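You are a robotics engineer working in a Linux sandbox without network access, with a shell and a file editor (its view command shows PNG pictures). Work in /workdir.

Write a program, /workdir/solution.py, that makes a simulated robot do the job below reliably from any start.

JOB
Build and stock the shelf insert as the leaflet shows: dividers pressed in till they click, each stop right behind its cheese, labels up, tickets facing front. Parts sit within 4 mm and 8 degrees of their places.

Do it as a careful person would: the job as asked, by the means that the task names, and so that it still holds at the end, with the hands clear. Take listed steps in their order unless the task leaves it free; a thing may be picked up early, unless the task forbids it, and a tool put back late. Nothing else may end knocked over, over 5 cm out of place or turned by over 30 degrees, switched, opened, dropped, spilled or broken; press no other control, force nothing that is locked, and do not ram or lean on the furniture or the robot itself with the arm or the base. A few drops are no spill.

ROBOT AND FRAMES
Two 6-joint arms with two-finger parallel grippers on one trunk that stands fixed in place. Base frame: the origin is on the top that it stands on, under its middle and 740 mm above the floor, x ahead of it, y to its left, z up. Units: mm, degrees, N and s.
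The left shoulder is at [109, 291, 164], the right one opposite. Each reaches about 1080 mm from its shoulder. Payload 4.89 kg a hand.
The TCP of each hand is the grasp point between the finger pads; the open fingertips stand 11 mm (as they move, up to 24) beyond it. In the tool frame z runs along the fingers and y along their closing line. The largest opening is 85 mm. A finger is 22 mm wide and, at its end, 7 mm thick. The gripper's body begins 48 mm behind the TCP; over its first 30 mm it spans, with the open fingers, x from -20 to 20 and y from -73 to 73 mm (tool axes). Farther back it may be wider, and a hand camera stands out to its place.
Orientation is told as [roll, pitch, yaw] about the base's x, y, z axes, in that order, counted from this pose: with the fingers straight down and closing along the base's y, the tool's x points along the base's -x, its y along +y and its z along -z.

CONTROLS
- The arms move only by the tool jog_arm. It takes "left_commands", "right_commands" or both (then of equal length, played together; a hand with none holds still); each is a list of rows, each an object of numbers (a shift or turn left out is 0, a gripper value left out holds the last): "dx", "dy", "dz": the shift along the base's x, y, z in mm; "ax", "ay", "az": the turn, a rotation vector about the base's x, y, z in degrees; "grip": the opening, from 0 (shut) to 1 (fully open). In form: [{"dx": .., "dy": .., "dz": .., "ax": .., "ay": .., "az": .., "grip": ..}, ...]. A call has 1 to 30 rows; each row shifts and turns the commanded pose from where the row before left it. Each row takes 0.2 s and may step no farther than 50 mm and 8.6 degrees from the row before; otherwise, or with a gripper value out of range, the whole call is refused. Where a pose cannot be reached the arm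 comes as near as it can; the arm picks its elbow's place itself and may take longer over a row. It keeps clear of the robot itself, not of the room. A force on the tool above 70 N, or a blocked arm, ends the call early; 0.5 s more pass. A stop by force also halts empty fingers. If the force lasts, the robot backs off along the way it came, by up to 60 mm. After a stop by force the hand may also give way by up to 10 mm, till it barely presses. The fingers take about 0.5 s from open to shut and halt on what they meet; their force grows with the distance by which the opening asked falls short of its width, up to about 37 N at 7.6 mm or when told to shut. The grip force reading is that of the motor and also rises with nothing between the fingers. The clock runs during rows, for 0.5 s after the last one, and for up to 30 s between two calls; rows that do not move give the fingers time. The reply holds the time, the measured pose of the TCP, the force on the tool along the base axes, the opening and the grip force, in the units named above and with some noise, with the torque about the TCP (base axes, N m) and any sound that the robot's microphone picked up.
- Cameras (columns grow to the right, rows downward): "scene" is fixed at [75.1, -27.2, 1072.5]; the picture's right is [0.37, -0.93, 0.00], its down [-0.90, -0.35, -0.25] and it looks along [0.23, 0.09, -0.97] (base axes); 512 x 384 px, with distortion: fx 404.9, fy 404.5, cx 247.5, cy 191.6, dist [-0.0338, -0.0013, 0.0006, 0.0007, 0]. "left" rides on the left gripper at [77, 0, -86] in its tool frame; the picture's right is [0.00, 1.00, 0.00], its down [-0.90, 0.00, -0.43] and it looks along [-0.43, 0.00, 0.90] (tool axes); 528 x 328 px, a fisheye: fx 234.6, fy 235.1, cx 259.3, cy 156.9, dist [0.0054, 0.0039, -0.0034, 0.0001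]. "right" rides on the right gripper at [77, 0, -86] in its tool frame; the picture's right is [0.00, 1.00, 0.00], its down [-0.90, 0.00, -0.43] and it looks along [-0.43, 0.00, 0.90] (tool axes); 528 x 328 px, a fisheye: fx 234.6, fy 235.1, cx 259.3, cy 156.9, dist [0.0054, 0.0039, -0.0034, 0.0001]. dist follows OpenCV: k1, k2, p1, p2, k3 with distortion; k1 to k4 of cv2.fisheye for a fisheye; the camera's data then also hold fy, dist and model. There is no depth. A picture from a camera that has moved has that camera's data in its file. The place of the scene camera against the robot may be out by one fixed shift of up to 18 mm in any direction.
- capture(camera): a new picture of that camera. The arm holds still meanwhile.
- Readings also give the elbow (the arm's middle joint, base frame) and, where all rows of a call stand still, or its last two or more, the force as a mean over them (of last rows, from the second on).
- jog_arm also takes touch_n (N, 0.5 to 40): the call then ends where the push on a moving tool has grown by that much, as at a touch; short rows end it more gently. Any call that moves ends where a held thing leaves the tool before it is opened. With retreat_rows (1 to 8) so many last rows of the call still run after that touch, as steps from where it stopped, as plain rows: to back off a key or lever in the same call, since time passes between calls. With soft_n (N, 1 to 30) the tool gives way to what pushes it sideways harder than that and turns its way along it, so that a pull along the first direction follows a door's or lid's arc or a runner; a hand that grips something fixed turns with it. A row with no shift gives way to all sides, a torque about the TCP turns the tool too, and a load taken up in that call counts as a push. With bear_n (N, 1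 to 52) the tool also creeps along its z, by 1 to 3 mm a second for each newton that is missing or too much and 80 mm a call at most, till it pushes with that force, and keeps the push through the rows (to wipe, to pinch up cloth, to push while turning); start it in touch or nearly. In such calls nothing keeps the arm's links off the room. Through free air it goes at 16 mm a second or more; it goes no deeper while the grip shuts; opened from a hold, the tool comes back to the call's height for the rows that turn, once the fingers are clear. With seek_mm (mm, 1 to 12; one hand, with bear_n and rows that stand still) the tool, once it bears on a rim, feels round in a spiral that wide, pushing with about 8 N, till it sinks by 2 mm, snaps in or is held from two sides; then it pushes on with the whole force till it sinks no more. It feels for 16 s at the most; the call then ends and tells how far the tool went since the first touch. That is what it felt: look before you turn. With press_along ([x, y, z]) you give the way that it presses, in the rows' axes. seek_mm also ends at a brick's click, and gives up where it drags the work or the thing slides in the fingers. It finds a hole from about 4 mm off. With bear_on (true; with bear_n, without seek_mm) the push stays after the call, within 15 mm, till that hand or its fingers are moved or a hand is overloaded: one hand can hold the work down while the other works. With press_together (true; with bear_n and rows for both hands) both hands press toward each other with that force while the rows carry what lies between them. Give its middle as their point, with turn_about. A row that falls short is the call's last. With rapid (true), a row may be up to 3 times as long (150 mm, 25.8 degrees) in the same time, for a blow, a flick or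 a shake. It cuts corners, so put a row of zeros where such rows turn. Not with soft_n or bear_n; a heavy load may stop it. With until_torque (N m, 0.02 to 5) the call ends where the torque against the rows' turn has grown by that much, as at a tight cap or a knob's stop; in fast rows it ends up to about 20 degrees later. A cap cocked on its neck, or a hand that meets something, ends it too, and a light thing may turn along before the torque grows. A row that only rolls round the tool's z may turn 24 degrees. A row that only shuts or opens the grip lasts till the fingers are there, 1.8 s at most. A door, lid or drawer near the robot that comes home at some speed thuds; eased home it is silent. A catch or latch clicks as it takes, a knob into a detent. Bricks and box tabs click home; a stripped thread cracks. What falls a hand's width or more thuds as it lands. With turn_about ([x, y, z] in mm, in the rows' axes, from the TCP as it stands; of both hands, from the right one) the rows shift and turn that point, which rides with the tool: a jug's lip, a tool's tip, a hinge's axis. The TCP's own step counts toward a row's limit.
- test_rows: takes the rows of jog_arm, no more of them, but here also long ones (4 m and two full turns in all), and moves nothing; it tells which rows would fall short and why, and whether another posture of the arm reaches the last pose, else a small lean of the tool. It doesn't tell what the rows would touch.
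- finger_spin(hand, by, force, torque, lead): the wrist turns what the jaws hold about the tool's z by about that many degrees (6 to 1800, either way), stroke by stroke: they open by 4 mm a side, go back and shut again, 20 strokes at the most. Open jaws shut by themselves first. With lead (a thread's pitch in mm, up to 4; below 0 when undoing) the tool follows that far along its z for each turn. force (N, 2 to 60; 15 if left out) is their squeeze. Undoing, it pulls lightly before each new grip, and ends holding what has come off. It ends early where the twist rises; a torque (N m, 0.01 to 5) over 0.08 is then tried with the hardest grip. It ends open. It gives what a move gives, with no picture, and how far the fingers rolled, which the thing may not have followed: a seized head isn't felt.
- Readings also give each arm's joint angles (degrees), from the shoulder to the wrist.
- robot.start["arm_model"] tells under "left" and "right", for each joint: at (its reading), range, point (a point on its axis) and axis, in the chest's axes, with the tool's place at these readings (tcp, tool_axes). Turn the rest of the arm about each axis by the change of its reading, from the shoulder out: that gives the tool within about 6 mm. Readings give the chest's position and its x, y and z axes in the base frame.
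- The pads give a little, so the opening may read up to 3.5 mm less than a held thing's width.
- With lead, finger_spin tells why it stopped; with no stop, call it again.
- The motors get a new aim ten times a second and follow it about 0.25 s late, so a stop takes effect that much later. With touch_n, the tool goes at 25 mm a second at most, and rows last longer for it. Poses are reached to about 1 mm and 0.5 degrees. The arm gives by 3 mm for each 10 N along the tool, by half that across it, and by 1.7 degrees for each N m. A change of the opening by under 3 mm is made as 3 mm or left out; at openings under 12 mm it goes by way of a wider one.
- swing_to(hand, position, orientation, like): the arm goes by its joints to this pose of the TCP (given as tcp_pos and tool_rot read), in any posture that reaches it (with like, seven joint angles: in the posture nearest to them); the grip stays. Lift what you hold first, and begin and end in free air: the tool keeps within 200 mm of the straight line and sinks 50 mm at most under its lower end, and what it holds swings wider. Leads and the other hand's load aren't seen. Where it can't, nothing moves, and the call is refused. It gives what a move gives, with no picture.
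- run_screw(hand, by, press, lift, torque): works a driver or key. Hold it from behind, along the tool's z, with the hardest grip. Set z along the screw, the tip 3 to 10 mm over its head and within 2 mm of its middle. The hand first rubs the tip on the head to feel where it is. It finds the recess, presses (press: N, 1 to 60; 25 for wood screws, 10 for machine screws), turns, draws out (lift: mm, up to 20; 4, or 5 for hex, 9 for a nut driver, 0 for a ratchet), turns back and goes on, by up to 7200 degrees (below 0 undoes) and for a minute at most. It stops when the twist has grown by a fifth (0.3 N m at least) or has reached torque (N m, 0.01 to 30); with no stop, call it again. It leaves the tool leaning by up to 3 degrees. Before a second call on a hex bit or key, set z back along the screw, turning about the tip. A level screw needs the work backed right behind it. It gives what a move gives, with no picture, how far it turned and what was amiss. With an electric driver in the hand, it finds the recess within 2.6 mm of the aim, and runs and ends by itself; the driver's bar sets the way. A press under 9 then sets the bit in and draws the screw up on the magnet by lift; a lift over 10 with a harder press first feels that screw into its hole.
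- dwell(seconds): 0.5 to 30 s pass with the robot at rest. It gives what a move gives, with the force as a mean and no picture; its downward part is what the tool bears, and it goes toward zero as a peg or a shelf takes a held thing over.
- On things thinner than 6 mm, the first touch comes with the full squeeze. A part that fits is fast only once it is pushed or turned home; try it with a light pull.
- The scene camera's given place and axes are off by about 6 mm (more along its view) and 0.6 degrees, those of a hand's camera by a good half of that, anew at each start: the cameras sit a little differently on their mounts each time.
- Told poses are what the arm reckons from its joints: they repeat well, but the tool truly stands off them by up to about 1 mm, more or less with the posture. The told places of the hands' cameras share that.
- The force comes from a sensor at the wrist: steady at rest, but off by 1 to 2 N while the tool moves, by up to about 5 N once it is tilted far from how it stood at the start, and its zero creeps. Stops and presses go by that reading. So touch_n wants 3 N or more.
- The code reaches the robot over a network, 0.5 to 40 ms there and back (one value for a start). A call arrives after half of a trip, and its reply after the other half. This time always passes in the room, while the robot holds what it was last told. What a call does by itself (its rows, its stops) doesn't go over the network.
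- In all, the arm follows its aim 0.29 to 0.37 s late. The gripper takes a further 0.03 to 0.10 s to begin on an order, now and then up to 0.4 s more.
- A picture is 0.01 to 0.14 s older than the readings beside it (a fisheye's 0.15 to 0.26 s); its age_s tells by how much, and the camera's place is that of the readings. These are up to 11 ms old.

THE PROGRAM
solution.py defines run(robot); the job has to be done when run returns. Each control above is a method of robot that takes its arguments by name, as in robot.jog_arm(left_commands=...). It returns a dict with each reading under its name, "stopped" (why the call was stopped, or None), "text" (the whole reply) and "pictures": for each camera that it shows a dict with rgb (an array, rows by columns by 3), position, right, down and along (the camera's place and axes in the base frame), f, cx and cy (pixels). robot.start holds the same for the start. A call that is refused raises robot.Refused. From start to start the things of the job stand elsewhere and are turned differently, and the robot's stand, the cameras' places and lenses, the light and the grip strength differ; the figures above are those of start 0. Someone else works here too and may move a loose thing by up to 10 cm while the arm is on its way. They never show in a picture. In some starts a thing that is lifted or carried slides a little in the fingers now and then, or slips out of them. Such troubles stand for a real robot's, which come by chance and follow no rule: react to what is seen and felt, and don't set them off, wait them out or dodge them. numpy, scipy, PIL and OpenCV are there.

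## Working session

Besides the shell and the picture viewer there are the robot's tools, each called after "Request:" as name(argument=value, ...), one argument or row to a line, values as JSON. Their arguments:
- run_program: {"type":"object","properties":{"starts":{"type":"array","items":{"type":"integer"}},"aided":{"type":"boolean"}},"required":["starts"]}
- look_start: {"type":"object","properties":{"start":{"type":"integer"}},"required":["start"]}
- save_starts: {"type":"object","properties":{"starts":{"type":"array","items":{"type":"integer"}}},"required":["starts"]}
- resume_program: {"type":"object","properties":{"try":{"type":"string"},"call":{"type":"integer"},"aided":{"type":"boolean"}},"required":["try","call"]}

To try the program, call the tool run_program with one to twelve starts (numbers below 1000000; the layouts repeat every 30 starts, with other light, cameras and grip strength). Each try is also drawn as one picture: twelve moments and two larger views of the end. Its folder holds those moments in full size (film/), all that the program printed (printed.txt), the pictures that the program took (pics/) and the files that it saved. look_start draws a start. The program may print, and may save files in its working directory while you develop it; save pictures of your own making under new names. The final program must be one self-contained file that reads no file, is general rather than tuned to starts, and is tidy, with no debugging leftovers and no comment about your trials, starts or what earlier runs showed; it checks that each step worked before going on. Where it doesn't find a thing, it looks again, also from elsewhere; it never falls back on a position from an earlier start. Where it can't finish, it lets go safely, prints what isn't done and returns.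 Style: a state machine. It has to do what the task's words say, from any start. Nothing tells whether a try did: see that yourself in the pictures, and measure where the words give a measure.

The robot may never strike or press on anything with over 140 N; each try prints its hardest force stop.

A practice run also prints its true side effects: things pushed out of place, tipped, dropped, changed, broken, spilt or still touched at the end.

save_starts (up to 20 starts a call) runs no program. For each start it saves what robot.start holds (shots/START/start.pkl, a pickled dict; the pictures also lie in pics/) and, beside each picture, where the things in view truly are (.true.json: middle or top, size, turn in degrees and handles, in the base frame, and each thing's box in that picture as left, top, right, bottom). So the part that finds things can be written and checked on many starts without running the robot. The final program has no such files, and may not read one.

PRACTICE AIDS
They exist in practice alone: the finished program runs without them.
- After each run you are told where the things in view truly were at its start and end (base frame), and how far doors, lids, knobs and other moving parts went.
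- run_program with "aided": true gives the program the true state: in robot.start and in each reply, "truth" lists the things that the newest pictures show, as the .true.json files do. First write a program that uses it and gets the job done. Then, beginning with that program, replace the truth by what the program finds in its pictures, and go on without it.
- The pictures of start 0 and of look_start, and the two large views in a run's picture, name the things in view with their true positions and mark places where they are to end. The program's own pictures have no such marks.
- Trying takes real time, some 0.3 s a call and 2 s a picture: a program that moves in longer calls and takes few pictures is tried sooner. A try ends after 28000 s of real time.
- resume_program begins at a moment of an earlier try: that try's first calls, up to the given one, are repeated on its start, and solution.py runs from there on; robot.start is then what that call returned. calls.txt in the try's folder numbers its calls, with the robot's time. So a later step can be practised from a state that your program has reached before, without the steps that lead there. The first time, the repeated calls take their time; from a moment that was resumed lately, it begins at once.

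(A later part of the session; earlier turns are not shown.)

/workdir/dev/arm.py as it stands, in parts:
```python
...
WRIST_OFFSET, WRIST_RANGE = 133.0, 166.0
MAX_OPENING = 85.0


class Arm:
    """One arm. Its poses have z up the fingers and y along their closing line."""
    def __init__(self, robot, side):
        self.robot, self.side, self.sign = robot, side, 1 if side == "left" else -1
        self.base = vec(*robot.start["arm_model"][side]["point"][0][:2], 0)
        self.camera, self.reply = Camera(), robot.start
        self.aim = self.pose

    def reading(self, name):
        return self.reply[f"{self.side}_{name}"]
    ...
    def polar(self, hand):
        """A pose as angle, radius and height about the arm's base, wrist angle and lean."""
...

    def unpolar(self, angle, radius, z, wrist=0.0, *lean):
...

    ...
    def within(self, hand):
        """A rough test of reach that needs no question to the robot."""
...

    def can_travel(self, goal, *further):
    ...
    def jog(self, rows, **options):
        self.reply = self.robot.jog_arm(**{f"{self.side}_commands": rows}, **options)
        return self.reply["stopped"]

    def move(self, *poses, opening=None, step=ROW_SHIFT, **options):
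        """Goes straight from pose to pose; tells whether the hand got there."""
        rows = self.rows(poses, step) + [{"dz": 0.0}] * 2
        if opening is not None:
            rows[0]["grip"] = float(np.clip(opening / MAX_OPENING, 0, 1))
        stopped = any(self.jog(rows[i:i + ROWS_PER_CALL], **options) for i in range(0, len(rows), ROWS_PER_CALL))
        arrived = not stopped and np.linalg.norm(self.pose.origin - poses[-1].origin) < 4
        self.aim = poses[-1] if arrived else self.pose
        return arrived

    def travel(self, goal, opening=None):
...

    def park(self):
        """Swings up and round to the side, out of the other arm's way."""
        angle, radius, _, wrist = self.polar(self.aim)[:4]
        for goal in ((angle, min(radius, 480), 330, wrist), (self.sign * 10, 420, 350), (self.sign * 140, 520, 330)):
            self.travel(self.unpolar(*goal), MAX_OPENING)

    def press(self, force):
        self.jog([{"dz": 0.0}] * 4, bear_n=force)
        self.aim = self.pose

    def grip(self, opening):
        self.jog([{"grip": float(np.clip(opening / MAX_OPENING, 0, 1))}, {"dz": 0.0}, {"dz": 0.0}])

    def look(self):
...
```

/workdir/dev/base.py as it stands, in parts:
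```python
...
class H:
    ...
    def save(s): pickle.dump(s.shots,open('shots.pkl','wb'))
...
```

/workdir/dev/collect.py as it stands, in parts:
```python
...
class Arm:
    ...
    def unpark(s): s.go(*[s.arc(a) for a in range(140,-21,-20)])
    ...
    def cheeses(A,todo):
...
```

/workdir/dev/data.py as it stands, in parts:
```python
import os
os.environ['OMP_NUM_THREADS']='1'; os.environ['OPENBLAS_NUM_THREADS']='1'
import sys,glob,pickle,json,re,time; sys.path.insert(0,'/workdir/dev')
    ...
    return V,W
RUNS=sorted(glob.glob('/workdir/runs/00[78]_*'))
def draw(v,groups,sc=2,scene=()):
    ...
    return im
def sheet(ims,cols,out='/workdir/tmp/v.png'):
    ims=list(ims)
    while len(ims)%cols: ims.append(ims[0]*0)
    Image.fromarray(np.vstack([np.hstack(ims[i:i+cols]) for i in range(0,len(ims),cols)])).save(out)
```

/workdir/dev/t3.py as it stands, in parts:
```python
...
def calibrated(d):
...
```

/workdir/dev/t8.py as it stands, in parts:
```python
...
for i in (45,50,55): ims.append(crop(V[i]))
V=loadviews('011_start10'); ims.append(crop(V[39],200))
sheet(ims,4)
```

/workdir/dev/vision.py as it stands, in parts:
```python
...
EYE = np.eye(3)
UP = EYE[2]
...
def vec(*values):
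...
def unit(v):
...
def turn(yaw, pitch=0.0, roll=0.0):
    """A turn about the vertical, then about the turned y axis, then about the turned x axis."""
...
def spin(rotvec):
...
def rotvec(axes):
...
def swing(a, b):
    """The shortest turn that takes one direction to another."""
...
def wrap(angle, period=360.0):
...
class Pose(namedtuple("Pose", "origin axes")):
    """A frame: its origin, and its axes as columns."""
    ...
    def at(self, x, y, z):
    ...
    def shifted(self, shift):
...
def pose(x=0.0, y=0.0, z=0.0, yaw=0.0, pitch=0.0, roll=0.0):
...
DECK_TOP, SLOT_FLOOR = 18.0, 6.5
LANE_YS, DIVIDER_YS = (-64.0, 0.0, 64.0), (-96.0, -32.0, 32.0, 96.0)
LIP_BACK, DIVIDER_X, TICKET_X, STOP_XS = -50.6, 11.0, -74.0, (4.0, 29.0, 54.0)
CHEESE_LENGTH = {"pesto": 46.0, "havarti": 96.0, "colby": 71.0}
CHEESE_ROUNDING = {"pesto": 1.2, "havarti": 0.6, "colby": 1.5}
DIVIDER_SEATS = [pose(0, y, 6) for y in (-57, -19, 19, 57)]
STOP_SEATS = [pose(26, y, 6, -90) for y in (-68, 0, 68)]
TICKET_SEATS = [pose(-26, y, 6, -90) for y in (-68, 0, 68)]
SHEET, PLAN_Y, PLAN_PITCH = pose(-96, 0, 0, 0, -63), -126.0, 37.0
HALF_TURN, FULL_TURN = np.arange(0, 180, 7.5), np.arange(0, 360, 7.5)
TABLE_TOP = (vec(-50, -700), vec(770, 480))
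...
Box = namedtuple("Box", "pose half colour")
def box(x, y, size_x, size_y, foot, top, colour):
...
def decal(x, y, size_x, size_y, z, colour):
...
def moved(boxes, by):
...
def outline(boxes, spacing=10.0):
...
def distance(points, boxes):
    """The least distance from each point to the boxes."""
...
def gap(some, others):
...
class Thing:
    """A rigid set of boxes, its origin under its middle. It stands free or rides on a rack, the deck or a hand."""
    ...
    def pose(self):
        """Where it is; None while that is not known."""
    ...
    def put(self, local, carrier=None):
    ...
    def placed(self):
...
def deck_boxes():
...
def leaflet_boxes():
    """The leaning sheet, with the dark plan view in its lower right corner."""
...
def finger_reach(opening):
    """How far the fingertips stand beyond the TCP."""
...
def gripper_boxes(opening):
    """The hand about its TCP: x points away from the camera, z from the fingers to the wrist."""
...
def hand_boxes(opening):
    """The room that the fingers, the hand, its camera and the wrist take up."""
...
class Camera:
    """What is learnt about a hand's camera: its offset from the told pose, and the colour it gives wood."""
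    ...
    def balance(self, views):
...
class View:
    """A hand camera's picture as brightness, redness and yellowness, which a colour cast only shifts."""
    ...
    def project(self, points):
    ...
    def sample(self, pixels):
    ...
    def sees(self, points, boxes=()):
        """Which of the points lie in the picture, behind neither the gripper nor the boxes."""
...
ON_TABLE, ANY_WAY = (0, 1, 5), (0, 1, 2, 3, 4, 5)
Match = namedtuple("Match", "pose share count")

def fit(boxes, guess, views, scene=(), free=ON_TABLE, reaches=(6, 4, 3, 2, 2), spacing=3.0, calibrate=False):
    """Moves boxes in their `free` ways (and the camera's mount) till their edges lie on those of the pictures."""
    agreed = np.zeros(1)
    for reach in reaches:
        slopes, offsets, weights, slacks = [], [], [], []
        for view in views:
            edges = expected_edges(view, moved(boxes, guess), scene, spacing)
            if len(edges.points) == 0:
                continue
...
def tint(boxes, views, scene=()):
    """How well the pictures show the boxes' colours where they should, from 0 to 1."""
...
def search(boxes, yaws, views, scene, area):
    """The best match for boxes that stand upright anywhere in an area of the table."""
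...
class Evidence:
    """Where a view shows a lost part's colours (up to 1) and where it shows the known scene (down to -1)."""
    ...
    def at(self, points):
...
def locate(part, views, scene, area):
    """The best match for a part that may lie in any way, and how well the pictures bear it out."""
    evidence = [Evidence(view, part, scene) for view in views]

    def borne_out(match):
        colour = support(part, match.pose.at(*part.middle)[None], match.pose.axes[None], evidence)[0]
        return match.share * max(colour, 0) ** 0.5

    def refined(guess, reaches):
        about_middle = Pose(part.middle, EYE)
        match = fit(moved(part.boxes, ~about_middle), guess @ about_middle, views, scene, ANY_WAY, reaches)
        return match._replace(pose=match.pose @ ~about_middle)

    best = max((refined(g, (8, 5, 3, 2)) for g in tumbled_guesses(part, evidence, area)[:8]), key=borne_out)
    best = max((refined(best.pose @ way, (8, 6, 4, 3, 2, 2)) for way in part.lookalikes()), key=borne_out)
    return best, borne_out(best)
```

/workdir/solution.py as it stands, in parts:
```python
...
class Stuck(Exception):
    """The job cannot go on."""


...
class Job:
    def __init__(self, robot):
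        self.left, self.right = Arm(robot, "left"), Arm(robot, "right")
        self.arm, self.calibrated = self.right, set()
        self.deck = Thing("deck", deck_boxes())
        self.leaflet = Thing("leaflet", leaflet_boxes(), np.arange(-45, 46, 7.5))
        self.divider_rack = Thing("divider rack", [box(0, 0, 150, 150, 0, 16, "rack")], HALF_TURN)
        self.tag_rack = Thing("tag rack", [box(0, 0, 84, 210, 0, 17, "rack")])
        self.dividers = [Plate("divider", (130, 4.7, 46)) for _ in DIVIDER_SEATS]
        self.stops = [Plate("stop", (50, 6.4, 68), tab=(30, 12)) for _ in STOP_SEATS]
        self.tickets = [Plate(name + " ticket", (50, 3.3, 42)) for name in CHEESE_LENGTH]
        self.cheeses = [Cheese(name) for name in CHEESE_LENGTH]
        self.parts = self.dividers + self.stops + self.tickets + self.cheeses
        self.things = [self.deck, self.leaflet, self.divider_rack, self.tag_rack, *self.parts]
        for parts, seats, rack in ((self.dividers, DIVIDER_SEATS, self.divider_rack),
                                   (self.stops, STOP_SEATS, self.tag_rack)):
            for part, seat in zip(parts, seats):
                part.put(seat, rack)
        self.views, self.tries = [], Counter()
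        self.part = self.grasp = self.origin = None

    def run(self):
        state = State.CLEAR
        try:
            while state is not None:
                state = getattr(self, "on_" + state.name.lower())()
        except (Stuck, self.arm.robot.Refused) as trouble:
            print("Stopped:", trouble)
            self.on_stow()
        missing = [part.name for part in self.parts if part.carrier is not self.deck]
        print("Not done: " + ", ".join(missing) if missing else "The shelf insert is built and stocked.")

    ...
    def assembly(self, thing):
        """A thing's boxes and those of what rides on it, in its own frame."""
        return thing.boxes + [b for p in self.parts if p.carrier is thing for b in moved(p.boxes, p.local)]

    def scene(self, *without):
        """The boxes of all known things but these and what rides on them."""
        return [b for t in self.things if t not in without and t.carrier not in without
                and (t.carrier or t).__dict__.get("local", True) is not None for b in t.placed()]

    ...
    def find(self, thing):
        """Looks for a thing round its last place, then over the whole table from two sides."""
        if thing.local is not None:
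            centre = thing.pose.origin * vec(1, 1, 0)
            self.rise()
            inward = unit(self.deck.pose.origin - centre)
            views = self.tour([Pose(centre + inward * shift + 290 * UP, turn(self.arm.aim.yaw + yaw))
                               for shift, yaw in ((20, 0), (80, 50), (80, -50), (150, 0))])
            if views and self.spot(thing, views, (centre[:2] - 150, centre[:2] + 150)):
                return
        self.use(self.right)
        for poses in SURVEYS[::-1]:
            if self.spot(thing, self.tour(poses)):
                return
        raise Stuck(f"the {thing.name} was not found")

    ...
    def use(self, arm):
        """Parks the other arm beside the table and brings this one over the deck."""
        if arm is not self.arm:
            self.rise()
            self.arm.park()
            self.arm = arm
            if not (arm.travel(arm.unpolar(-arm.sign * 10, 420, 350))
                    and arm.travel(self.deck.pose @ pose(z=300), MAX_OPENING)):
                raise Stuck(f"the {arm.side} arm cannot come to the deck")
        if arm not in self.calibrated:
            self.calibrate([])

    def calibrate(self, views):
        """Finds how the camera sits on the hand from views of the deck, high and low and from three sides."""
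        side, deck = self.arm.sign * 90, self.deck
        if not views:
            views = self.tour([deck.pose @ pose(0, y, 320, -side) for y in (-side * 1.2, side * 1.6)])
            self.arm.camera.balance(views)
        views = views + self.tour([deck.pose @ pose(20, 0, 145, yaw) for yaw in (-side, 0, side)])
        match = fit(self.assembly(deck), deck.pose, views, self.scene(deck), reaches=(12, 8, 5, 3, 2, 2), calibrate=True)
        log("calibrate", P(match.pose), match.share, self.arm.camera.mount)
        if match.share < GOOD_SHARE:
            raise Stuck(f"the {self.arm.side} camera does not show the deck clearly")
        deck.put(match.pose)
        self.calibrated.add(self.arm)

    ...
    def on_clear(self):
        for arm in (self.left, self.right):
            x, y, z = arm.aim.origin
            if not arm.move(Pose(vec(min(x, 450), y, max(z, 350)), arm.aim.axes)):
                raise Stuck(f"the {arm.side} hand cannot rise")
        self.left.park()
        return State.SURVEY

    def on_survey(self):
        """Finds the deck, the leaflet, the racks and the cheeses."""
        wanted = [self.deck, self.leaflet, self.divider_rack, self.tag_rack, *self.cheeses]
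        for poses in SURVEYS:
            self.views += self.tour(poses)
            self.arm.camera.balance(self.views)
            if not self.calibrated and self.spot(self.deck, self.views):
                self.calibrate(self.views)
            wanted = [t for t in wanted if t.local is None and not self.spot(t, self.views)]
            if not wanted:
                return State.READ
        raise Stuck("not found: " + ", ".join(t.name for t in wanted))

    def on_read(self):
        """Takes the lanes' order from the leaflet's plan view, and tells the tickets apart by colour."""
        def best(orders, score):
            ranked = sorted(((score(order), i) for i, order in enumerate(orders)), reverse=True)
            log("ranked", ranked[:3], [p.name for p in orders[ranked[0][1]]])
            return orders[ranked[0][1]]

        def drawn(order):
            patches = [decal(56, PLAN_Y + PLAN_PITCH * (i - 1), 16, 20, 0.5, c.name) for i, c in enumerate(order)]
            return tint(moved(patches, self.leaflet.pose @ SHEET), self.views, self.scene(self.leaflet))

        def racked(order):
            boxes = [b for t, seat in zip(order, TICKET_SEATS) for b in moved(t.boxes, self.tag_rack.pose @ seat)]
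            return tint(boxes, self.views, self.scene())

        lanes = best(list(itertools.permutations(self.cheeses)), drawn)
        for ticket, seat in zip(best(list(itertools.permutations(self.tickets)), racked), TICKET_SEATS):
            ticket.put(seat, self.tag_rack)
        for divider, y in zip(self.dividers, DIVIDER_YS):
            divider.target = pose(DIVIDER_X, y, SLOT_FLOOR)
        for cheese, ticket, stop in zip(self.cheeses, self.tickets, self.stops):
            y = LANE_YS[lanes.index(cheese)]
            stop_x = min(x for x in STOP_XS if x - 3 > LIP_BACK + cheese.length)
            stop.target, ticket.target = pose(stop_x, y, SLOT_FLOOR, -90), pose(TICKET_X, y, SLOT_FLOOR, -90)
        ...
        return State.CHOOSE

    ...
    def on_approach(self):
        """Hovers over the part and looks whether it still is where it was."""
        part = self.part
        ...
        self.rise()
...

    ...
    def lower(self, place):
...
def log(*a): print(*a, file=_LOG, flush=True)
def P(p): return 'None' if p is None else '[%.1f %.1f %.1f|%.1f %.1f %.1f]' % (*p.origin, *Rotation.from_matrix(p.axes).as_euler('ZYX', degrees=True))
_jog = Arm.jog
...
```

```bash
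cd /workdir; cat > dev/parts.py <<'E'


# --------------------------------------------------------------- the parts

MAX_OPENING, WIDEST_GRASP = 85.0, 75.0

# `hand` is the hand's pose in the part's frame, and `rest` the part's direction that is to point up if it is put
# aside. `steps` counts how often the part must be taken anew before it can go in.
Grasp = namedtuple("Grasp", "hand width opening steps cost rest")


class Part(Thing):
    """A thing to go into the deck: x runs along it, and y is the way that the fingers close on it."""

    def __init__(self, name, boxes, size):
        super().__init__(name, boxes, HALF_TURN)
        self.size = vec(*size)
        self.middle = self.size * UP / 2
        self.target = None

    def about_middle(self, axes):
        return Pose(self.middle - axes @ self.middle, axes)

    def lookalikes(self):
        """The turns that leave the part's outline about the same."""
        return [self.about_middle(axes) for axes in (EYE, turn(180), turn(0, 180), turn(0, 0, 180))]

    def marks(self, match, views, scene):
        """How well the pictures show the part to lie this way round."""
        return match.share * tint(moved(self.boxes, match.pose), views, scene)

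    def is_at(self, place, target):
        error = ~target @ place
        angle = min(np.linalg.norm(rotvec(error.axes @ turn(yaw))) for yaw in (0, 180))
        return np.linalg.norm(error.at(*self.middle) - self.middle) < 3.2 and angle < 4

    def pinch(self, up, across, depth, offset, spare, steps, cost, rest=UP):
        """The grasp with the fingertips `depth` below the part's highest point along `up`."""
        side, width = np.cross(across, up), np.abs(across) @ self.size
        tip = self.middle + up * (np.abs(up) @ self.size / 2 - depth) + side * offset
        hand = Pose(tip + up * finger_reach(width), np.c_[side, across, up])
        return Grasp(hand, width, min(width + spare, MAX_OPENING), steps, cost, rest)

    def squared(self, held):
        """The part's pose in a hand once the fingers have lined it up between them."""
        across = max(AXES @ held.axes.T, key=lambda axis: axis[1])
        axes = swing(across, EYE[1]) @ held.axes
        return Pose(held.at(*self.middle) * vec(1, 0, 1) - axes @ self.middle, axes)


class Plate(Part):
    def __init__(self, name, size, boxes=None):
        super().__init__(name, boxes or [box(0, 0, size[0], size[1], 0, size[2], name)], size)

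    def grasps(self, steps):
        """By its faces at the top edge; else by faces or edges so that the other hand can take it, or else anyhow."""
        for across, up in itertools.product(AXES, AXES):
            by_faces, on_top = across[1] != 0, up[2] == 1
            if across @ up or not (by_faces or up[1]) or np.abs(across) @ self.size > WIDEST_GRASP:
                continue
            extent, breadth = np.abs(up) @ self.size, np.abs(np.cross(across, up)) @ self.size
            depths = (min(25, extent - 22), 12) if by_faces else (extent + 7, extent + 1.5)
            offsets = [x for x in (0, -13, 13, -30, 30, -45, 45) if abs(x) < breadth / 2 - 7]
            for (worse, depth), offset in itertools.product(enumerate(depths), offsets):
                grasp = self.pinch(up, across, depth, offset, 17 if by_faces else 12, steps,
                                   1.5 * worse + abs(offset) / 10, unit(up + across) if by_faces else up)
                if by_faces and on_top and abs(offset) < 15:
                    if steps == 0:
                        yield grasp
                elif steps == 2 or (steps == 1 and any(self.second_grasps(grasp.hand, grasp.opening))):
                    yield grasp

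    def second_grasps(self, hand, opening):
        """The grasps at the top edge that a second hand can take while this one holds the plate."""
        if abs(hand.axes[2, 2]) < 0.5:
            first = moved(hand_boxes(opening), hand)
            yield from (g for g in sorted(self.grasps(0), key=lambda g: g.cost)
                        if gap(first, moved(hand_boxes(g.opening), g.hand)) > 4)


class Divider(Plate):
    def __init__(self):
        super().__init__("divider", (130, 4.7, 46))

    def rounding(self, place, corner, views, scene):
        """How much of a corner is cut off: 0 for an unseen one, less for a sharp one."""
        inward = unit(np.sign(self.middle - corner))
        line = corner + np.r_[-4, np.arange(0.4, 3, 0.5), 8][:, None] * inward
        cuts, weights = [0.0], [0.3]
        for view in views:
            faces = [place.origin + (line + vec(0, y, 0)) @ place.axes.T for y in (-1.8, 1.8)]
            if view.sees(np.vstack(faces)[[1, -2]], scene).all():
                colours = view.sample(view.project(np.array(faces)))
                outside, contrast = colours[:, 0].mean(0), colours[:, -1].mean(0) - colours[:, 0].mean(0)
                cover = np.clip((colours[:, 1:-1] - outside) @ contrast / (contrast @ contrast + 1e-6), 0, 1)
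                cuts.append(0.7 - cover.min(0).mean())
                weights.append(min(1.0, contrast @ contrast / 0.2))
        return np.average(cuts, weights=weights)

    def marks(self, match, views, scene):
        """The top corners are rounded, the one at the back the most."""
        x, _, z = self.size * vec(0.5, 0, 1)
        corners = ((vec(x, 0, z), 1.3), (vec(-x, 0, z), 0.7), (vec(x, 0, 0), -1), (vec(-x, 0, 0), -1))
        return sum(weight * self.rounding(match.pose, corner, views, scene) for corner, weight in corners)


class Stop(Plate):
    def __init__(self):
        super().__init__("stop", (50, 6.4, 68), [box(0, 0, 50, 6.4, 12, 68, "stop"), box(0, 0, 30, 6.4, 0, 12, "stop")])


class Ticket(Plate):
    """Its front, which looks along -y, has the name at the top, the price below that and a blank foot."""

    def __init__(self, cheese):
        super().__init__(cheese + " ticket", (50, 3.3, 42))

    def marks(self, match, views, scene):
        """Above 0 where the print shows the right way up; 0 where the front is out of sight."""
        x, z = (a.ravel() for a in np.meshgrid(np.arange(-17, 18.0), np.arange(3, 40.0)))
        weight = 1.0 * (((z > 14) & (z < 26)) | (z > 32)) - 2.0 * (z < 10)
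        points = match.pose.origin + np.c_[x, np.full_like(x, -self.size[1] / 2), z] @ match.pose.axes.T
        scores = []
        for view in views:
            seen = view.sees(points, scene)
            if seen.mean() > 0.4 and unit(view.eye - points.mean(0)) @ match.pose.axes[:, 1] < -0.3:
                brightness = view.colours(points[seen])[:, 0]
                scores.append(np.mean(weight[seen] * (np.percentile(brightness, 70) - brightness)) - 0.025)
        return float(np.mean(scores)) if scores else 0.0

    def is_at(self, place, target):
        return super().is_at(place, target) and place.axes[:, 1] @ target.axes[:, 1] > 0


class Cheese(Part):
    def __init__(self, name):
        size = length, width, height = CHEESE_LENGTH[name], 53.0, 60.0
        inset = 2 * CHEESE_ROUNDING[name]
        super().__init__(name, [box(0, 0, length - inset, width - inset, 0, height - 1, name),
                                decal(0, 0, 0.76 * length - 2.6, 32.3, height, name + " label")], size)

    def lookalikes(self):
        return [self.about_middle(swing(UP, axis) @ turn(yaw) if axis[2] >= 0 else turn(yaw, 180))
                for axis in AXES for yaw in (0, 90)]

    def quarter_turns(self, up):
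        """How often the cheese must be turned over from lying with this direction up."""
        if up[2] == 1:
            return 0
        return 1 if up[0] or (up[1] and self.size[0] < WIDEST_GRASP) else 2

    def grasps(self, steps):
        """From above across its width; else at a slant, to put it aside with its label nearer to the top."""
        for across in AXES[np.abs(AXES) @ self.size < WIDEST_GRASP]:
            if steps == 0 and across[1]:
                for cost, (depth, spare) in enumerate(((19, 18), (10, 18), (10, 6), (5.5, 5))):
                    yield self.pinch(UP, across, depth, 0, spare, 0, 2 * cost)
            for angle in range(0, 360, 15):
                up = spin(across * angle) @ np.roll(across, 1)
                rest = min(AXES[AXES @ up > 0.7], key=self.quarter_turns)
                if steps == 1 + self.quarter_turns(rest):
                    extent = np.abs(up) @ self.size / 2
                    for cost, (short, spare) in enumerate(((0, 16), (11, 16), (20, 8))):
                        yield self.pinch(up, across, extent - short, 0, spare, steps, 2 * cost, rest)
E
python3 - <<'E'
s=open('/workdir/dev/vision.py').read()
a=s.index('    best = max((refined(g, (8, 5, 3, 2))')
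s=s[:a]+'''    best = max((refined(g, (8, 5, 3, 2)) for g in tumbled_guesses(part, evidence, area)[:8]), key=borne_out)
    best = max((refined(best.pose @ way, (8, 6, 4, 3, 2, 2)) for way in part.lookalikes()),
               key=lambda match: part.marks(match, views, scene))
    return best, borne_out(best)
'''
open('/workdir/dev/vision.py','w').write(s)
s=open('/workdir/dev/arm.py').read()
def rep(a,b):
    global s
    assert s.count(a)==1,(s.count(a),a)
    s=s.replace(a,b)
rep('MAX_OPENING = 85.0\n','STILL = {"dz": 0.0}\n')
rep('''        self.aim = self.pose

    def reading''','''        self.aim, self.clicks = self.pose, 0

    def reading''')
rep('''        return self.reply["stopped"]''','''        self.clicks += "snap" in self.reply["text"]
        return self.reply["stopped"]''')
rep('[{"dz": 0.0}] * 2','[STILL] * 2')
rep('[{"dz": 0.0}] * 4','[STILL] * 4')
rep('{"dz": 0.0}, {"dz": 0.0}])','STILL, STILL])')
rep('''    def park(self):''','''    def unpark(self):
        return self.travel(self.unpolar(-self.sign * 10, 420, 350))

    def park(self):''')
open('/workdir/dev/arm.py','w').write(s)
E
cat > dev/job.py <<'E'


# ---------------------------------------------------------------- the job

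class State(enum.Enum):
    CLEAR = enum.auto()
    SURVEY = enum.auto()
    READ = enum.auto()
    CHOOSE = enum.auto()
    APPROACH = enum.auto()
    GRASP = enum.auto()
    CARRY = enum.auto()
    INSERT = enum.auto()
    SET_DOWN = enum.auto()
    CHECK = enum.auto()
    LOCATE = enum.auto()
    HAND_OVER = enum.auto()
    PUT_ASIDE = enum.auto()
    INSPECT = enum.auto()
    STOW = enum.auto()


class Stuck(Exception):
    """The job cannot go on."""


SURVEYS = ([pose(380, y, 350, 90) for y in (100, -70, -240, -410)],
           [pose(330, -420, 350), pose(430, -250, 350), pose(300, -60, 350, -60), pose(380, 150, 350)])
MEETINGS = [pose(x, y, 230, yaw) for yaw in (0, -25, 25) for x, y in ((360, 0), (420, 0), (330, 80), (330, -80))]
MAST = box(0, 0, 110, 110, 0, 1000, None)
HEADROOM, HOVER, STEEPEST = 22.0, 70.0, 52.0
GOOD_SHARE, GOOD_SUPPORT = 0.42, 0.2
MAX_TRIES, MAX_INSPECTIONS = 24, 4
SLOT_DEPTH = DECK_TOP - SLOT_FLOOR
SLOT_PECKS = [(0, 0), (0, 0), (0, -0.9), (0, 0.9), (1.4, 0), (-1.4, 0), (1.4, 0.9), (-1.4, -0.9), (1.4, -0.9),
              (-1.4, 0.9), (0, -1.7), (0, 1.7), (2.8, 0), (-2.8, 0), (4.2, 0), (-4.2, 0)]
LANE_PECKS = [(0, 0), (2, 0), (-2, 0), (0, 2), (0, -2), (4, 0), (-4, 0), (0, 0)]


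class Job:
    def __init__(self, robot):
        self.robot = robot
        self.left, self.right = Arm(robot, "left"), Arm(robot, "right")
        self.arm, self.calibrated = self.right, set()
        self.deck = Thing("deck", deck_boxes())
        self.leaflet = Thing("leaflet", leaflet_boxes(), np.arange(-45, 46, 7.5))
        self.divider_rack = Thing("divider rack", [box(0, 0, 150, 150, 0, 16, "rack")], HALF_TURN)
        self.tag_rack = Thing("tag rack", [box(0, 0, 84, 210, 0, 17, "rack")])
        self.dividers, self.stops = [Divider() for _ in DIVIDER_SEATS], [Stop() for _ in STOP_SEATS]
        self.tickets, self.cheeses = [Ticket(n) for n in CHEESE_LENGTH], [Cheese(n) for n in CHEESE_LENGTH]
        self.parts = self.dividers + self.stops + self.tickets + self.cheeses
        self.fixtures = [self.deck, self.divider_rack, self.tag_rack]
        for divider, seat in zip(self.dividers, DIVIDER_SEATS):
            divider.put(seat, self.divider_rack)
        for stop, seat in zip(self.stops, STOP_SEATS):
            stop.put(seat, self.tag_rack)
        self.views, self.tries, self.inspections = [], Counter(), 0
        self.part = self.grasp = None
        self.trail, self.unread = [], False

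    def run(self):
        state = State.CLEAR
        try:
            while state is not None:
                state = getattr(self, "on_" + state.name.lower())()
        except (Stuck, self.robot.Refused) as trouble:
            print("Stopped:", trouble)
            self.let_go()
        missing = [part.name for part in self.parts if part.carrier is not self.deck]
        print("Not done: " + ", ".join(missing) if missing else "The shelf insert is built and stocked.")

    def let_go(self):
        """Puts down what the hand holds and takes the hand away."""
        with contextlib.suppress(Stuck, self.robot.Refused):
            if self.part is not None and self.part.carrier is self.arm and self.holding():
                self.on_put_aside()
        with contextlib.suppress(self.robot.Refused):
            self.on_stow()

    def count_try(self):
        self.tries[self.part] += 1
        if self.tries[self.part] > MAX_TRIES:
            raise Stuck(f"the {self.part.name} could not be put in")

    # ----- what is where

    def assembly(self, thing):
        """A thing's boxes and those of what rides on it, in its own frame."""
        return thing.boxes + [b for p in self.parts if p.carrier is thing for b in moved(p.boxes, p.local)]

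    def scene(self, *without):
        """The boxes of all known things but these and what rides on them."""
        return [b for t in (self.leaflet, *self.fixtures, *self.parts)
                if t not in without and t.carrier not in without for b in t.placed()]

    def refit(self, thing, views):
        """Corrects a thing's place and heading from pictures; tells whether it was there."""
        level = Pose(thing.pose.origin, EYE)
        match = fit(moved(self.assembly(thing), ~level @ thing.pose), level, views, self.scene(thing))
        there = match.share > GOOD_SHARE and match.count > 30
        log("refit", thing.name, P(~level @ match.pose), round(match.share, 2), match.count)
        if there:
            thing.put(match.pose @ ~level @ thing.pose)
        return there

    def spot(self, thing, views, area=TABLE_TOP):
        """Searches pictures for a thing that stands on the table; tells whether it was found."""
        match = search(self.assembly(thing), thing.yaws, views, self.scene(thing), area)
        log("spot", thing.name, P(match.pose), round(match.share, 2), match.count)
        if match.share < GOOD_SHARE or match.count < 60:
            return False
        former_yaw = 0.0 if thing.pose is None else thing.pose.yaw
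        turned = thing.yaws is HALF_TURN and abs(wrap(match.pose.yaw - former_yaw)) > 90
        thing.put(match.pose @ pose(yaw=180 * turned))
        return True

    def viewpoints(self, point, height, yaws=(-110, 0, 110), back=30.0):
        """Hand poses from which the camera sees a point from several sides."""
        above = Pose(vec(*point[:2], height), EYE)
        heading = self.arm.heading(*self.arm.polar(above)[:2])
        return [above @ pose(yaw=heading + yaw) @ pose(-back) for yaw in yaws]

    def tour(self, poses):
        return [self.arm.look() for hand in poses
                if self.clearance(hand, MAX_OPENING) > 8 and self.arm.can_travel(hand) and self.arm.travel(hand)]

    def find(self, thing):
        """Looks for the deck or a rack round its last place, then over the whole table."""
        self.rise(250)
        centre = thing.pose.origin
        if self.spot(thing, self.tour(self.viewpoints(centre, 290)), (centre[:2] - 150, centre[:2] + 150)):
            return
        if not any(self.spot(thing, self.tour(poses)) for poses in SURVEYS):
            raise Stuck(f"the {thing.name} was not found")

    def verify(self, part, views):
        """Whether pictures show a part in its place in the deck."""
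        match = fit(part.boxes, part.pose, views, self.scene(part), (0, 1, 2, 4, 5), spacing=1.5)
        log("verify", part.name, P(~part.pose @ match.pose), round(match.share, 2), match.count)
        return match.share > GOOD_SHARE and part.is_at(match.pose, part.pose)

    def lose(self, *places):
        """Gives the part up as lying somewhere along these places."""
        self.trail = list(places)
        self.part.put(None)
        return State.LOCATE

    def dropped(self):
        return self.lose(self.trail[0], self.arm.pose.origin)

    # ----- the arms

    @property
    def other(self):
        return self.left if self.arm is self.right else self.right

    def arms_for(self, point):
        """Both arms, the handier one first."""
        return sorted((self.left, self.right),
                      key=lambda arm: abs(np.linalg.norm(point - arm.base) - 480) - 150 * (arm is self.arm))

    def use(self, arm):
        """Parks the other arm beside the table and brings this one over the deck."""
        if arm is not self.arm:
            self.rise()
            self.arm.park()
            self.arm = arm
            if not (arm.unpark() and arm.travel(self.deck.pose @ pose(z=300), MAX_OPENING)):
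                raise Stuck(f"the {arm.side} arm cannot come to the deck")
        if arm not in self.calibrated:
            self.calibrate([])

    def calibrate(self, views):
        """Finds how the camera sits on the hand from views of the deck, high and low and from three sides."""
        side, deck = self.arm.sign * 90, self.deck
        if not views:
            views = self.tour([deck.pose @ pose(0, y, 320, -side) for y in (-side * 1.2, side * 1.6)])
            self.arm.camera.balance(views)
        views = views + self.tour([deck.pose @ pose(20, 0, 145, yaw) for yaw in (-side, 0, side)])
        match = fit(self.assembly(deck), deck.pose, views, self.scene(deck), ON_TABLE, (12, 8, 5, 3, 2, 2), 3.0, True)
        log("calibrate", P(match.pose), match.share, self.arm.camera.mount)
        if match.share < GOOD_SHARE:
            raise Stuck(f"the {self.arm.side} camera does not show the deck clearly")
        deck.put(match.pose)
        self.calibrated.add(self.arm)

    def clearance(self, hand, opening):
        """The least distance from the hand to the table and to any thing but the part."""
        boxes = moved(hand_boxes(opening), hand)
        near = [b for b in self.scene(self.part, self.arm) if b.half.min() > 0.1
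                and distance(hand.at(0, 0, 100)[None], [b])[0] < 250]
        return min(outline(boxes)[:, 2].min(), gap(boxes, [MAST, *near]))

    def over(self, hand):
        """The pose straight above at which the hand and its load clear all things."""
        load = hand_boxes(0) + [b for p in self.parts if p.carrier is self.arm for b in moved(p.boxes, p.local)]
        top = outline(self.scene(self.leaflet, self.arm), 20.0)[:, 2].max()
        return hand.shifted(UP * max(0.0, top + HEADROOM - outline(moved(load, hand))[:, 2].min()))

    def rise(self, height=0.0):
        hand = self.over(self.arm.aim)
        hand = hand.shifted(UP * max(0.0, height - hand.origin[2]))
        if hand.origin[2] > self.arm.aim.origin[2] + 1:
            self.arm.move(hand)

    def can_go(self, hand, *further):
        return self.arm.can_travel(self.over(hand), hand, *further)

    def go(self, hand, opening=None):
        """Crosses the table above all things and comes down to a pose."""
        return self.arm.travel(self.over(hand), opening) and self.arm.move(hand)

    def hand_for(self, place):
        return place @ ~self.part.local

    def holding(self):
        return self.arm.opening > max(self.grasp.width - 4.5, 1.2)

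    def take(self, arm, grasp):
        """Closes a hand on the part; tells whether the fingers halted at its width."""
        arm.grip(0 if grasp.width < 12 else grasp.width - 8)
        if max(grasp.width - 4.5, 1.2) < arm.opening < grasp.width + 2.5:
            self.part.put(self.part.squared(~arm.pose @ self.part.pose), arm)
            return True
        arm.grip(grasp.opening)
        return False

    def feel(self, place, start, end=-3.0):
        """Lowers the held part over a place from one height towards another; tells at which it came to rest."""
        arm, above = self.arm, self.hand_for(place.shifted(start * UP))
        arm.move(arm.aim.shifted(UP * max(0.0, above.origin[2] - arm.aim.origin[2])), above)
        arm.move(self.hand_for(place.shifted(end * UP)), step=3.0, touch_n=5)
        log("at", P(~place @ self.part.pose))
        return (self.part.pose.origin - place.origin)[2]

    # ----- the states: getting to know the table

    def on_clear(self):
        for arm in (self.left, self.right):
            x, y, z = arm.aim.origin
            if not arm.move(Pose(vec(min(x, 450), y, max(z, 350)), arm.aim.axes), opening=MAX_OPENING):
                raise Stuck(f"the {arm.side} hand cannot rise")
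        self.left.park()
        return State.SURVEY

    def on_survey(self):
        """Finds the deck, the leaflet, the racks and the cheeses."""
        wanted = [self.leaflet, *self.fixtures, *self.cheeses]
        for poses in SURVEYS:
            self.views += self.tour(poses)
            self.arm.camera.balance(self.views)
            if not self.calibrated and self.spot(self.deck, self.views):
                self.calibrate(self.views)
            wanted = [t for t in wanted if t.pose is None and not self.spot(t, self.views)]
            if not wanted:
                return State.READ
        raise Stuck("not found: " + ", ".join(t.name for t in wanted))

    def on_read(self):
        """Takes the lanes' order from the leaflet's plan view, and tells the tickets apart by colour."""
        def drawn(order):
            patches = [decal(56, PLAN_Y + PLAN_PITCH * (i - 1), 16, 20, 0.5, c.name) for i, c in enumerate(order)]
            return tint(moved(patches, self.leaflet.pose @ SHEET), self.views, self.scene(self.leaflet))

        def racked(order):
            boxes = [b for t, seat in zip(order, TICKET_SEATS) for b in moved(t.boxes, self.tag_rack.pose @ seat)]
            return tint(boxes, self.views, self.scene())

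        lanes = max(itertools.permutations(self.cheeses), key=drawn)
        for ticket, seat in zip(max(itertools.permutations(self.tickets), key=racked), TICKET_SEATS):
            ticket.put(seat, self.tag_rack)
        log("lanes", [c.name for c in lanes], np.sort([drawn(o) for o in itertools.permutations(self.cheeses)])[-2:])
        for divider, y in zip(self.dividers, DIVIDER_YS):
            divider.target = pose(DIVIDER_X, y, SLOT_FLOOR)
        for cheese, ticket, stop in zip(self.cheeses, self.tickets, self.stops):
            y = LANE_YS[lanes.index(cheese)]
            stop_x = min(x for x in STOP_XS if x - 3 > LIP_BACK + cheese.size[0])
            stop.target, ticket.target = pose(stop_x, y, SLOT_FLOOR, -90), pose(TICKET_X, y, SLOT_FLOOR, -90)
            cheese.target = pose((LIP_BACK + stop_x - 3) / 2, y, DECK_TOP)
        return State.CHOOSE

    # ----- the states: putting a part in

    def on_choose(self):
        self.part = next((p for p in self.parts if p.carrier is not self.deck), None)
        return State.INSPECT if self.part is None else State.APPROACH

    def crowded(self):
        """Whether a cheese in the next lane leaves room for no more than the fingertips."""
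        return self.part in self.cheeses and any(
            c.carrier is self.deck and abs(c.target.origin[1] - self.part.target.origin[1]) < 70 for c in self.cheeses)

    def plan(self):
        """Chooses the arm and the grasp that reach the part, clear of all else, with the fewest steps to follow."""
        part = self.part

        def effort(arm, grasp):
            hands = [place @ grasp.hand for place in (part.pose, self.deck.pose @ part.target)[:2 - bool(grasp.steps)]]
            return grasp.cost + hands[0].tilt / 15 + sum(abs(arm.polar(hand)[3]) for hand in hands) / 150

        def depth(grasp):
            return part.size[2] + finger_reach(grasp.width) - grasp.hand.origin[2]

        for steps in range(4):
            grasps = [g for g in part.grasps(steps) if (part.pose @ g.hand).tilt < STEEPEST
                      and not (steps == 0 and self.crowded() and depth(g) > 11)]
            for arm in self.arms_for(part.pose.origin):
                for grasp in sorted(grasps, key=lambda g: effort(arm, g)):
                    hand = part.pose @ grasp.hand
                    if arm.within(hand) and self.clearance(hand @ pose(z=2), grasp.opening) > 1:
                        self.use(arm)
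                        if self.can_go(hand @ pose(z=HOVER), hand, hand.shifted(90 * UP)):
                            log("plan", part.name, arm.side, P(hand), "steps", steps, "cost", grasp.cost, "width", grasp.width, P(grasp.hand))
                            return grasp
        raise Stuck(f"the {part.name} cannot be taken as it lies")

    def on_approach(self):
        """Hovers over the part and looks whether it still is where it was."""
        part, whole = self.part, self.part.carrier or self.part
        self.count_try()
        self.rise()
        self.grasp = self.plan()
        self.go(part.pose @ self.grasp.hand @ pose(z=HOVER), self.grasp.opening)
        for height in (HOVER, 36):
            before = part.pose
            self.arm.move(before @ self.grasp.hand @ pose(z=height), touch_n=10)
            if not self.refit(whole, [self.arm.look()]):
                if whole is part:
                    return self.lose(before.origin - 30, before.origin + 30)
                self.find(whole)
                return State.APPROACH
            if np.linalg.norm(part.pose.origin - before.origin) > 8:
                return State.APPROACH
        return State.GRASP

    def on_grasp(self):
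        part, arm, grasp = self.part, self.arm, self.grasp
        hand, racked = part.pose @ grasp.hand, part.carrier is not None
        arm.move(hand @ pose(z=33), hand, touch_n=8)
        self.trail = [part.pose.at(*part.middle)]
        if np.linalg.norm(arm.pose.origin - hand.origin) > 4 or not self.take(arm, grasp):
            arm.move(hand @ pose(z=40))
            return State.APPROACH if racked and self.tries[part] < 3 else self.lose(*self.trail)
        arm.move(arm.aim.shifted(15 * (part.pose.axes[:, 2] if grasp.steps == 0 else UP)))
        self.rise()
        if not self.holding():
            return self.dropped()
        if grasp.steps == 0:
            return State.CARRY
        return State.HAND_OVER if grasp.steps == 1 and isinstance(part, Plate) else State.PUT_ASIDE

    def on_carry(self):
        """Brings the part over its place, and looks at the deck and at how the part sits in the fingers."""
        part, arm = self.part, self.arm
        self.count_try()
        self.rise()
        if not isinstance(part, (Divider, Ticket)):
            part.put(min((part.local, part.local @ pose(yaw=180)),
                         key=lambda held: abs(arm.polar(self.deck.pose @ part.target @ ~held)[3])), arm)
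        arrived = self.go(self.hand_for(self.deck.pose @ part.target @ pose(z=60 if isinstance(part, Plate) else 75)))
        if not self.holding():
            return self.dropped()
        if not arrived:
            return State.PUT_ASIDE
        view = arm.look()
        if not self.refit(self.deck, [view]):
            self.find(self.deck)
            return State.CARRY
        if isinstance(part, Cheese):
            return State.SET_DOWN
        match = fit(part.boxes, part.pose, [view], self.scene(part), (1,), spacing=1.5)
        log("hold", P(~part.pose @ match.pose), round(match.share, 2), match.count)
        if match.share > GOOD_SHARE:
            part.put(~arm.pose @ match.pose, arm)
        return State.INSERT

    def on_insert(self):
        """Lowers a plate into its slot, trying round about if it lands on the rim; presses a divider till it clicks."""
        part, arm = self.part, self.arm
        slot, arm.clicks = self.deck.pose @ part.target, 0
        for attempt, (x, y) in enumerate(SLOT_PECKS):
            if attempt == 1:
                rim = self.deck.pose @ pose(7, 5 * isinstance(part, Divider), SLOT_DEPTH) @ part.target
                foot = self.feel(rim, 18, -8)
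                part.put(part.local @ pose(z=-foot), arm)
            height = self.feel(slot @ pose(x, y), SLOT_DEPTH + (4 if attempt else 14))
            if not self.holding():
                return self.dropped()
            if height < SLOT_DEPTH - 3 or arm.clicks:
                break
        else:
            return State.CARRY
        for force in (15, 30, 48) if isinstance(part, Divider) else ():
            if not arm.clicks:
                arm.press(force)
        arm.grip(15)
        part.put(part.target, self.deck)
        if isinstance(part, Divider) and not arm.clicks:
            return self.lose(slot.origin)
        return State.CHECK

    def on_set_down(self):
        """Lowers a cheese between lip and stop, trying round about if it lands on either."""
        part, arm = self.part, self.arm
        place, height = self.deck.pose @ part.target, 65.0
        for x, y in LANE_PECKS:
            height = self.feel(place @ pose(x, y), height + 4, 5 if self.crowded() else -2)
            if not self.holding():
                return self.dropped()
            if height < 6.5:
                break
        if height > 16:
            return State.PUT_ASIDE if self.tries[part] % 2 else State.CARRY
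        arm.grip(self.grasp.width + 4)
        part.put(part.target, self.deck)
        return State.CHECK

    def on_check(self):
        part, arm = self.part, self.arm
        arm.move(arm.aim @ pose(z=35))
        self.rise()
        wrist = arm.polar(arm.aim)[3]
        views = self.tour(self.viewpoints(part.pose.origin, 130, (wrist - np.sign(wrist) * t for t in (45, 135)), 10))
        self.refit(self.deck, views)
        return State.CHOOSE if self.verify(part, views) else self.lose(part.pose.origin)

    def on_inspect(self):
        """Looks the whole insert over from three sides, and goes back to a part that is not in its place."""
        self.inspections += 1
        self.rise(170)
        views = self.tour(self.viewpoints(self.deck.pose.origin, 170, back=0))
        if not self.refit(self.deck, views):
            self.find(self.deck)
        self.part = next((part for part in self.parts if not self.verify(part, views)), None)
        if self.part is None or self.inspections > MAX_INSPECTIONS:
            return State.STOW
        return self.lose(self.part.pose.origin)

    def on_stow(self):
        self.arm.move(self.arm.aim.shifted(UP * max(0.0, 300 - self.arm.aim.origin[2])))

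    # ----- the states: getting back a part that has fallen or been moved

    def on_locate(self):
        """Looks for the part along its trail, then further afield, and closely at the likeliest spot."""
        part = self.part
        self.count_try()
        self.rise(240)
        self.arm.grip(MAX_OPENING)
        trail = np.linspace(self.trail[-1], self.trail[0], 4)
        area = (trail.min(0)[:2] - 150, trail.max(0)[:2] + 150)
        tours = [[self.viewpoints(point, 240, [yaw])[0] for point, yaw in zip(trail, (-90, 0, 90, 0))], *SURVEYS]
        views = []
        for poses in tours:
            views += self.tour(poses)
            for fixture in self.fixtures:
                self.refit(fixture, views)
            if views:
                guess = tumbled_guesses(part, [Evidence(view, part, self.scene()) for view in views], area)[0]
                spot, top = guess.at(*part.middle), outline(moved(part.boxes, guess))[:, 2].max()
                log("guess", part.name, P(guess))
                self.use(self.arms_for(spot)[0])
                close = self.tour(self.viewpoints(spot, max(top + 50, self.over(pose()).origin[2]), (-120, -40, 40, 120)))
                if self.settle(close if len(close) > 1 else close + views, spot):
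                    return State.CHOOSE if part.carrier is self.deck else State.APPROACH
                views += close
                self.rise(240)
            area = TABLE_TOP
        raise Stuck(f"the {part.name} was not found")

    def settle(self, views, spot):
        """Takes the part's pose from close pictures of a spot; tells whether it is there."""
        part = self.part
        match, borne_out = locate(part, views, self.scene(), (spot[:2] - 60, spot[:2] + 60))
        log("located", part.name, P(match.pose), round(match.share, 2), match.count, "borne", round(borne_out, 2), "marks", round(part.marks(match, views, self.scene()), 3))
        if match.share < GOOD_SHARE or borne_out < GOOD_SUPPORT:
            return False
        self.unread = isinstance(part, Ticket) and part.marks(match, views, self.scene()) <= 0
        if part.is_at(match.pose, self.deck.pose @ part.target):
            part.put(part.target, self.deck)
        else:
            part.put(match.pose)
        return True

    def meeting(self, place, *lean):
        """The part's pose at a meeting place, with its top leaning to the free hand as far as the holding hand leans away."""
        part, sign = self.part, self.arm.sign
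        hand = (~part.local).axes[:, 2]
        up, across = unit(hand + UP), sign * unit(hand - UP)
        return place @ pose(roll=-sign * sum(lean)) @ ~Pose(part.middle, np.c_[np.cross(across, up), across, up])

    def read_ticket(self, place):
        """Shows a ticket's hidden face to the other hand's camera, to learn which edge is its top."""
        part, giver, taker = self.part, self.arm, self.other
        if not giver.travel(self.hand_for(self.meeting(place, 30))):
            return
        eyes = [place @ pose(roll=giver.sign * 55) @ pose(z=70, yaw=yaw) for yaw in (0, 180)]
        eye = next((eye for eye in eyes if taker.can_travel(eye)), None)
        if eye is not None and taker.travel(eye, MAX_OPENING):
            views = [taker.look()]
            ways = [part.about_middle(turn(0, pitch)) for pitch in (0, 180)]
            log("read", [part.marks(Match(part.pose @ way, 1, 0), views, []) for way in ways])
            way = max(ways, key=lambda w: part.marks(Match(part.pose @ w, 1.0, 0), views, []))
            part.put(part.local @ way, giver)
            self.unread = False
        taker.unpark()

    def on_hand_over(self):
        """Passes a plate to the other hand, which takes it by its faces at the top edge."""
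        part, giver, taker = self.part, self.arm, self.other
        self.rise(MEETINGS[0].origin[2])
        taker.unpark()
        for place in MEETINGS:
            if not (self.holding() and giver.can_travel(self.hand_for(self.meeting(place)))):
                continue
            if self.unread:
                self.read_ticket(place)
            if self.unread or not giver.travel(self.hand_for(self.meeting(place))):
                continue
            target = self.deck.pose @ part.target
            grasps = sorted(part.second_grasps(~part.local, self.grasp.opening),
                            key=lambda g: g.cost + abs(taker.polar(target @ g.hand)[3]) / 150)
            for grasp in grasps:
                hand = part.pose @ grasp.hand
                if taker.within(target @ grasp.hand) and taker.can_travel(hand @ pose(z=HOVER), hand):
                    return self.pass_over(grasp)
        taker.park()
        return State.PUT_ASIDE if self.holding() else self.dropped()

    def pass_over(self, grasp):
        part, giver, taker = self.part, self.arm, self.other
        hand = part.pose @ grasp.hand
        log("pass", P(giver.pose), P(hand), P(grasp.hand))
        taker.travel(hand @ pose(z=HOVER), grasp.opening + 6)
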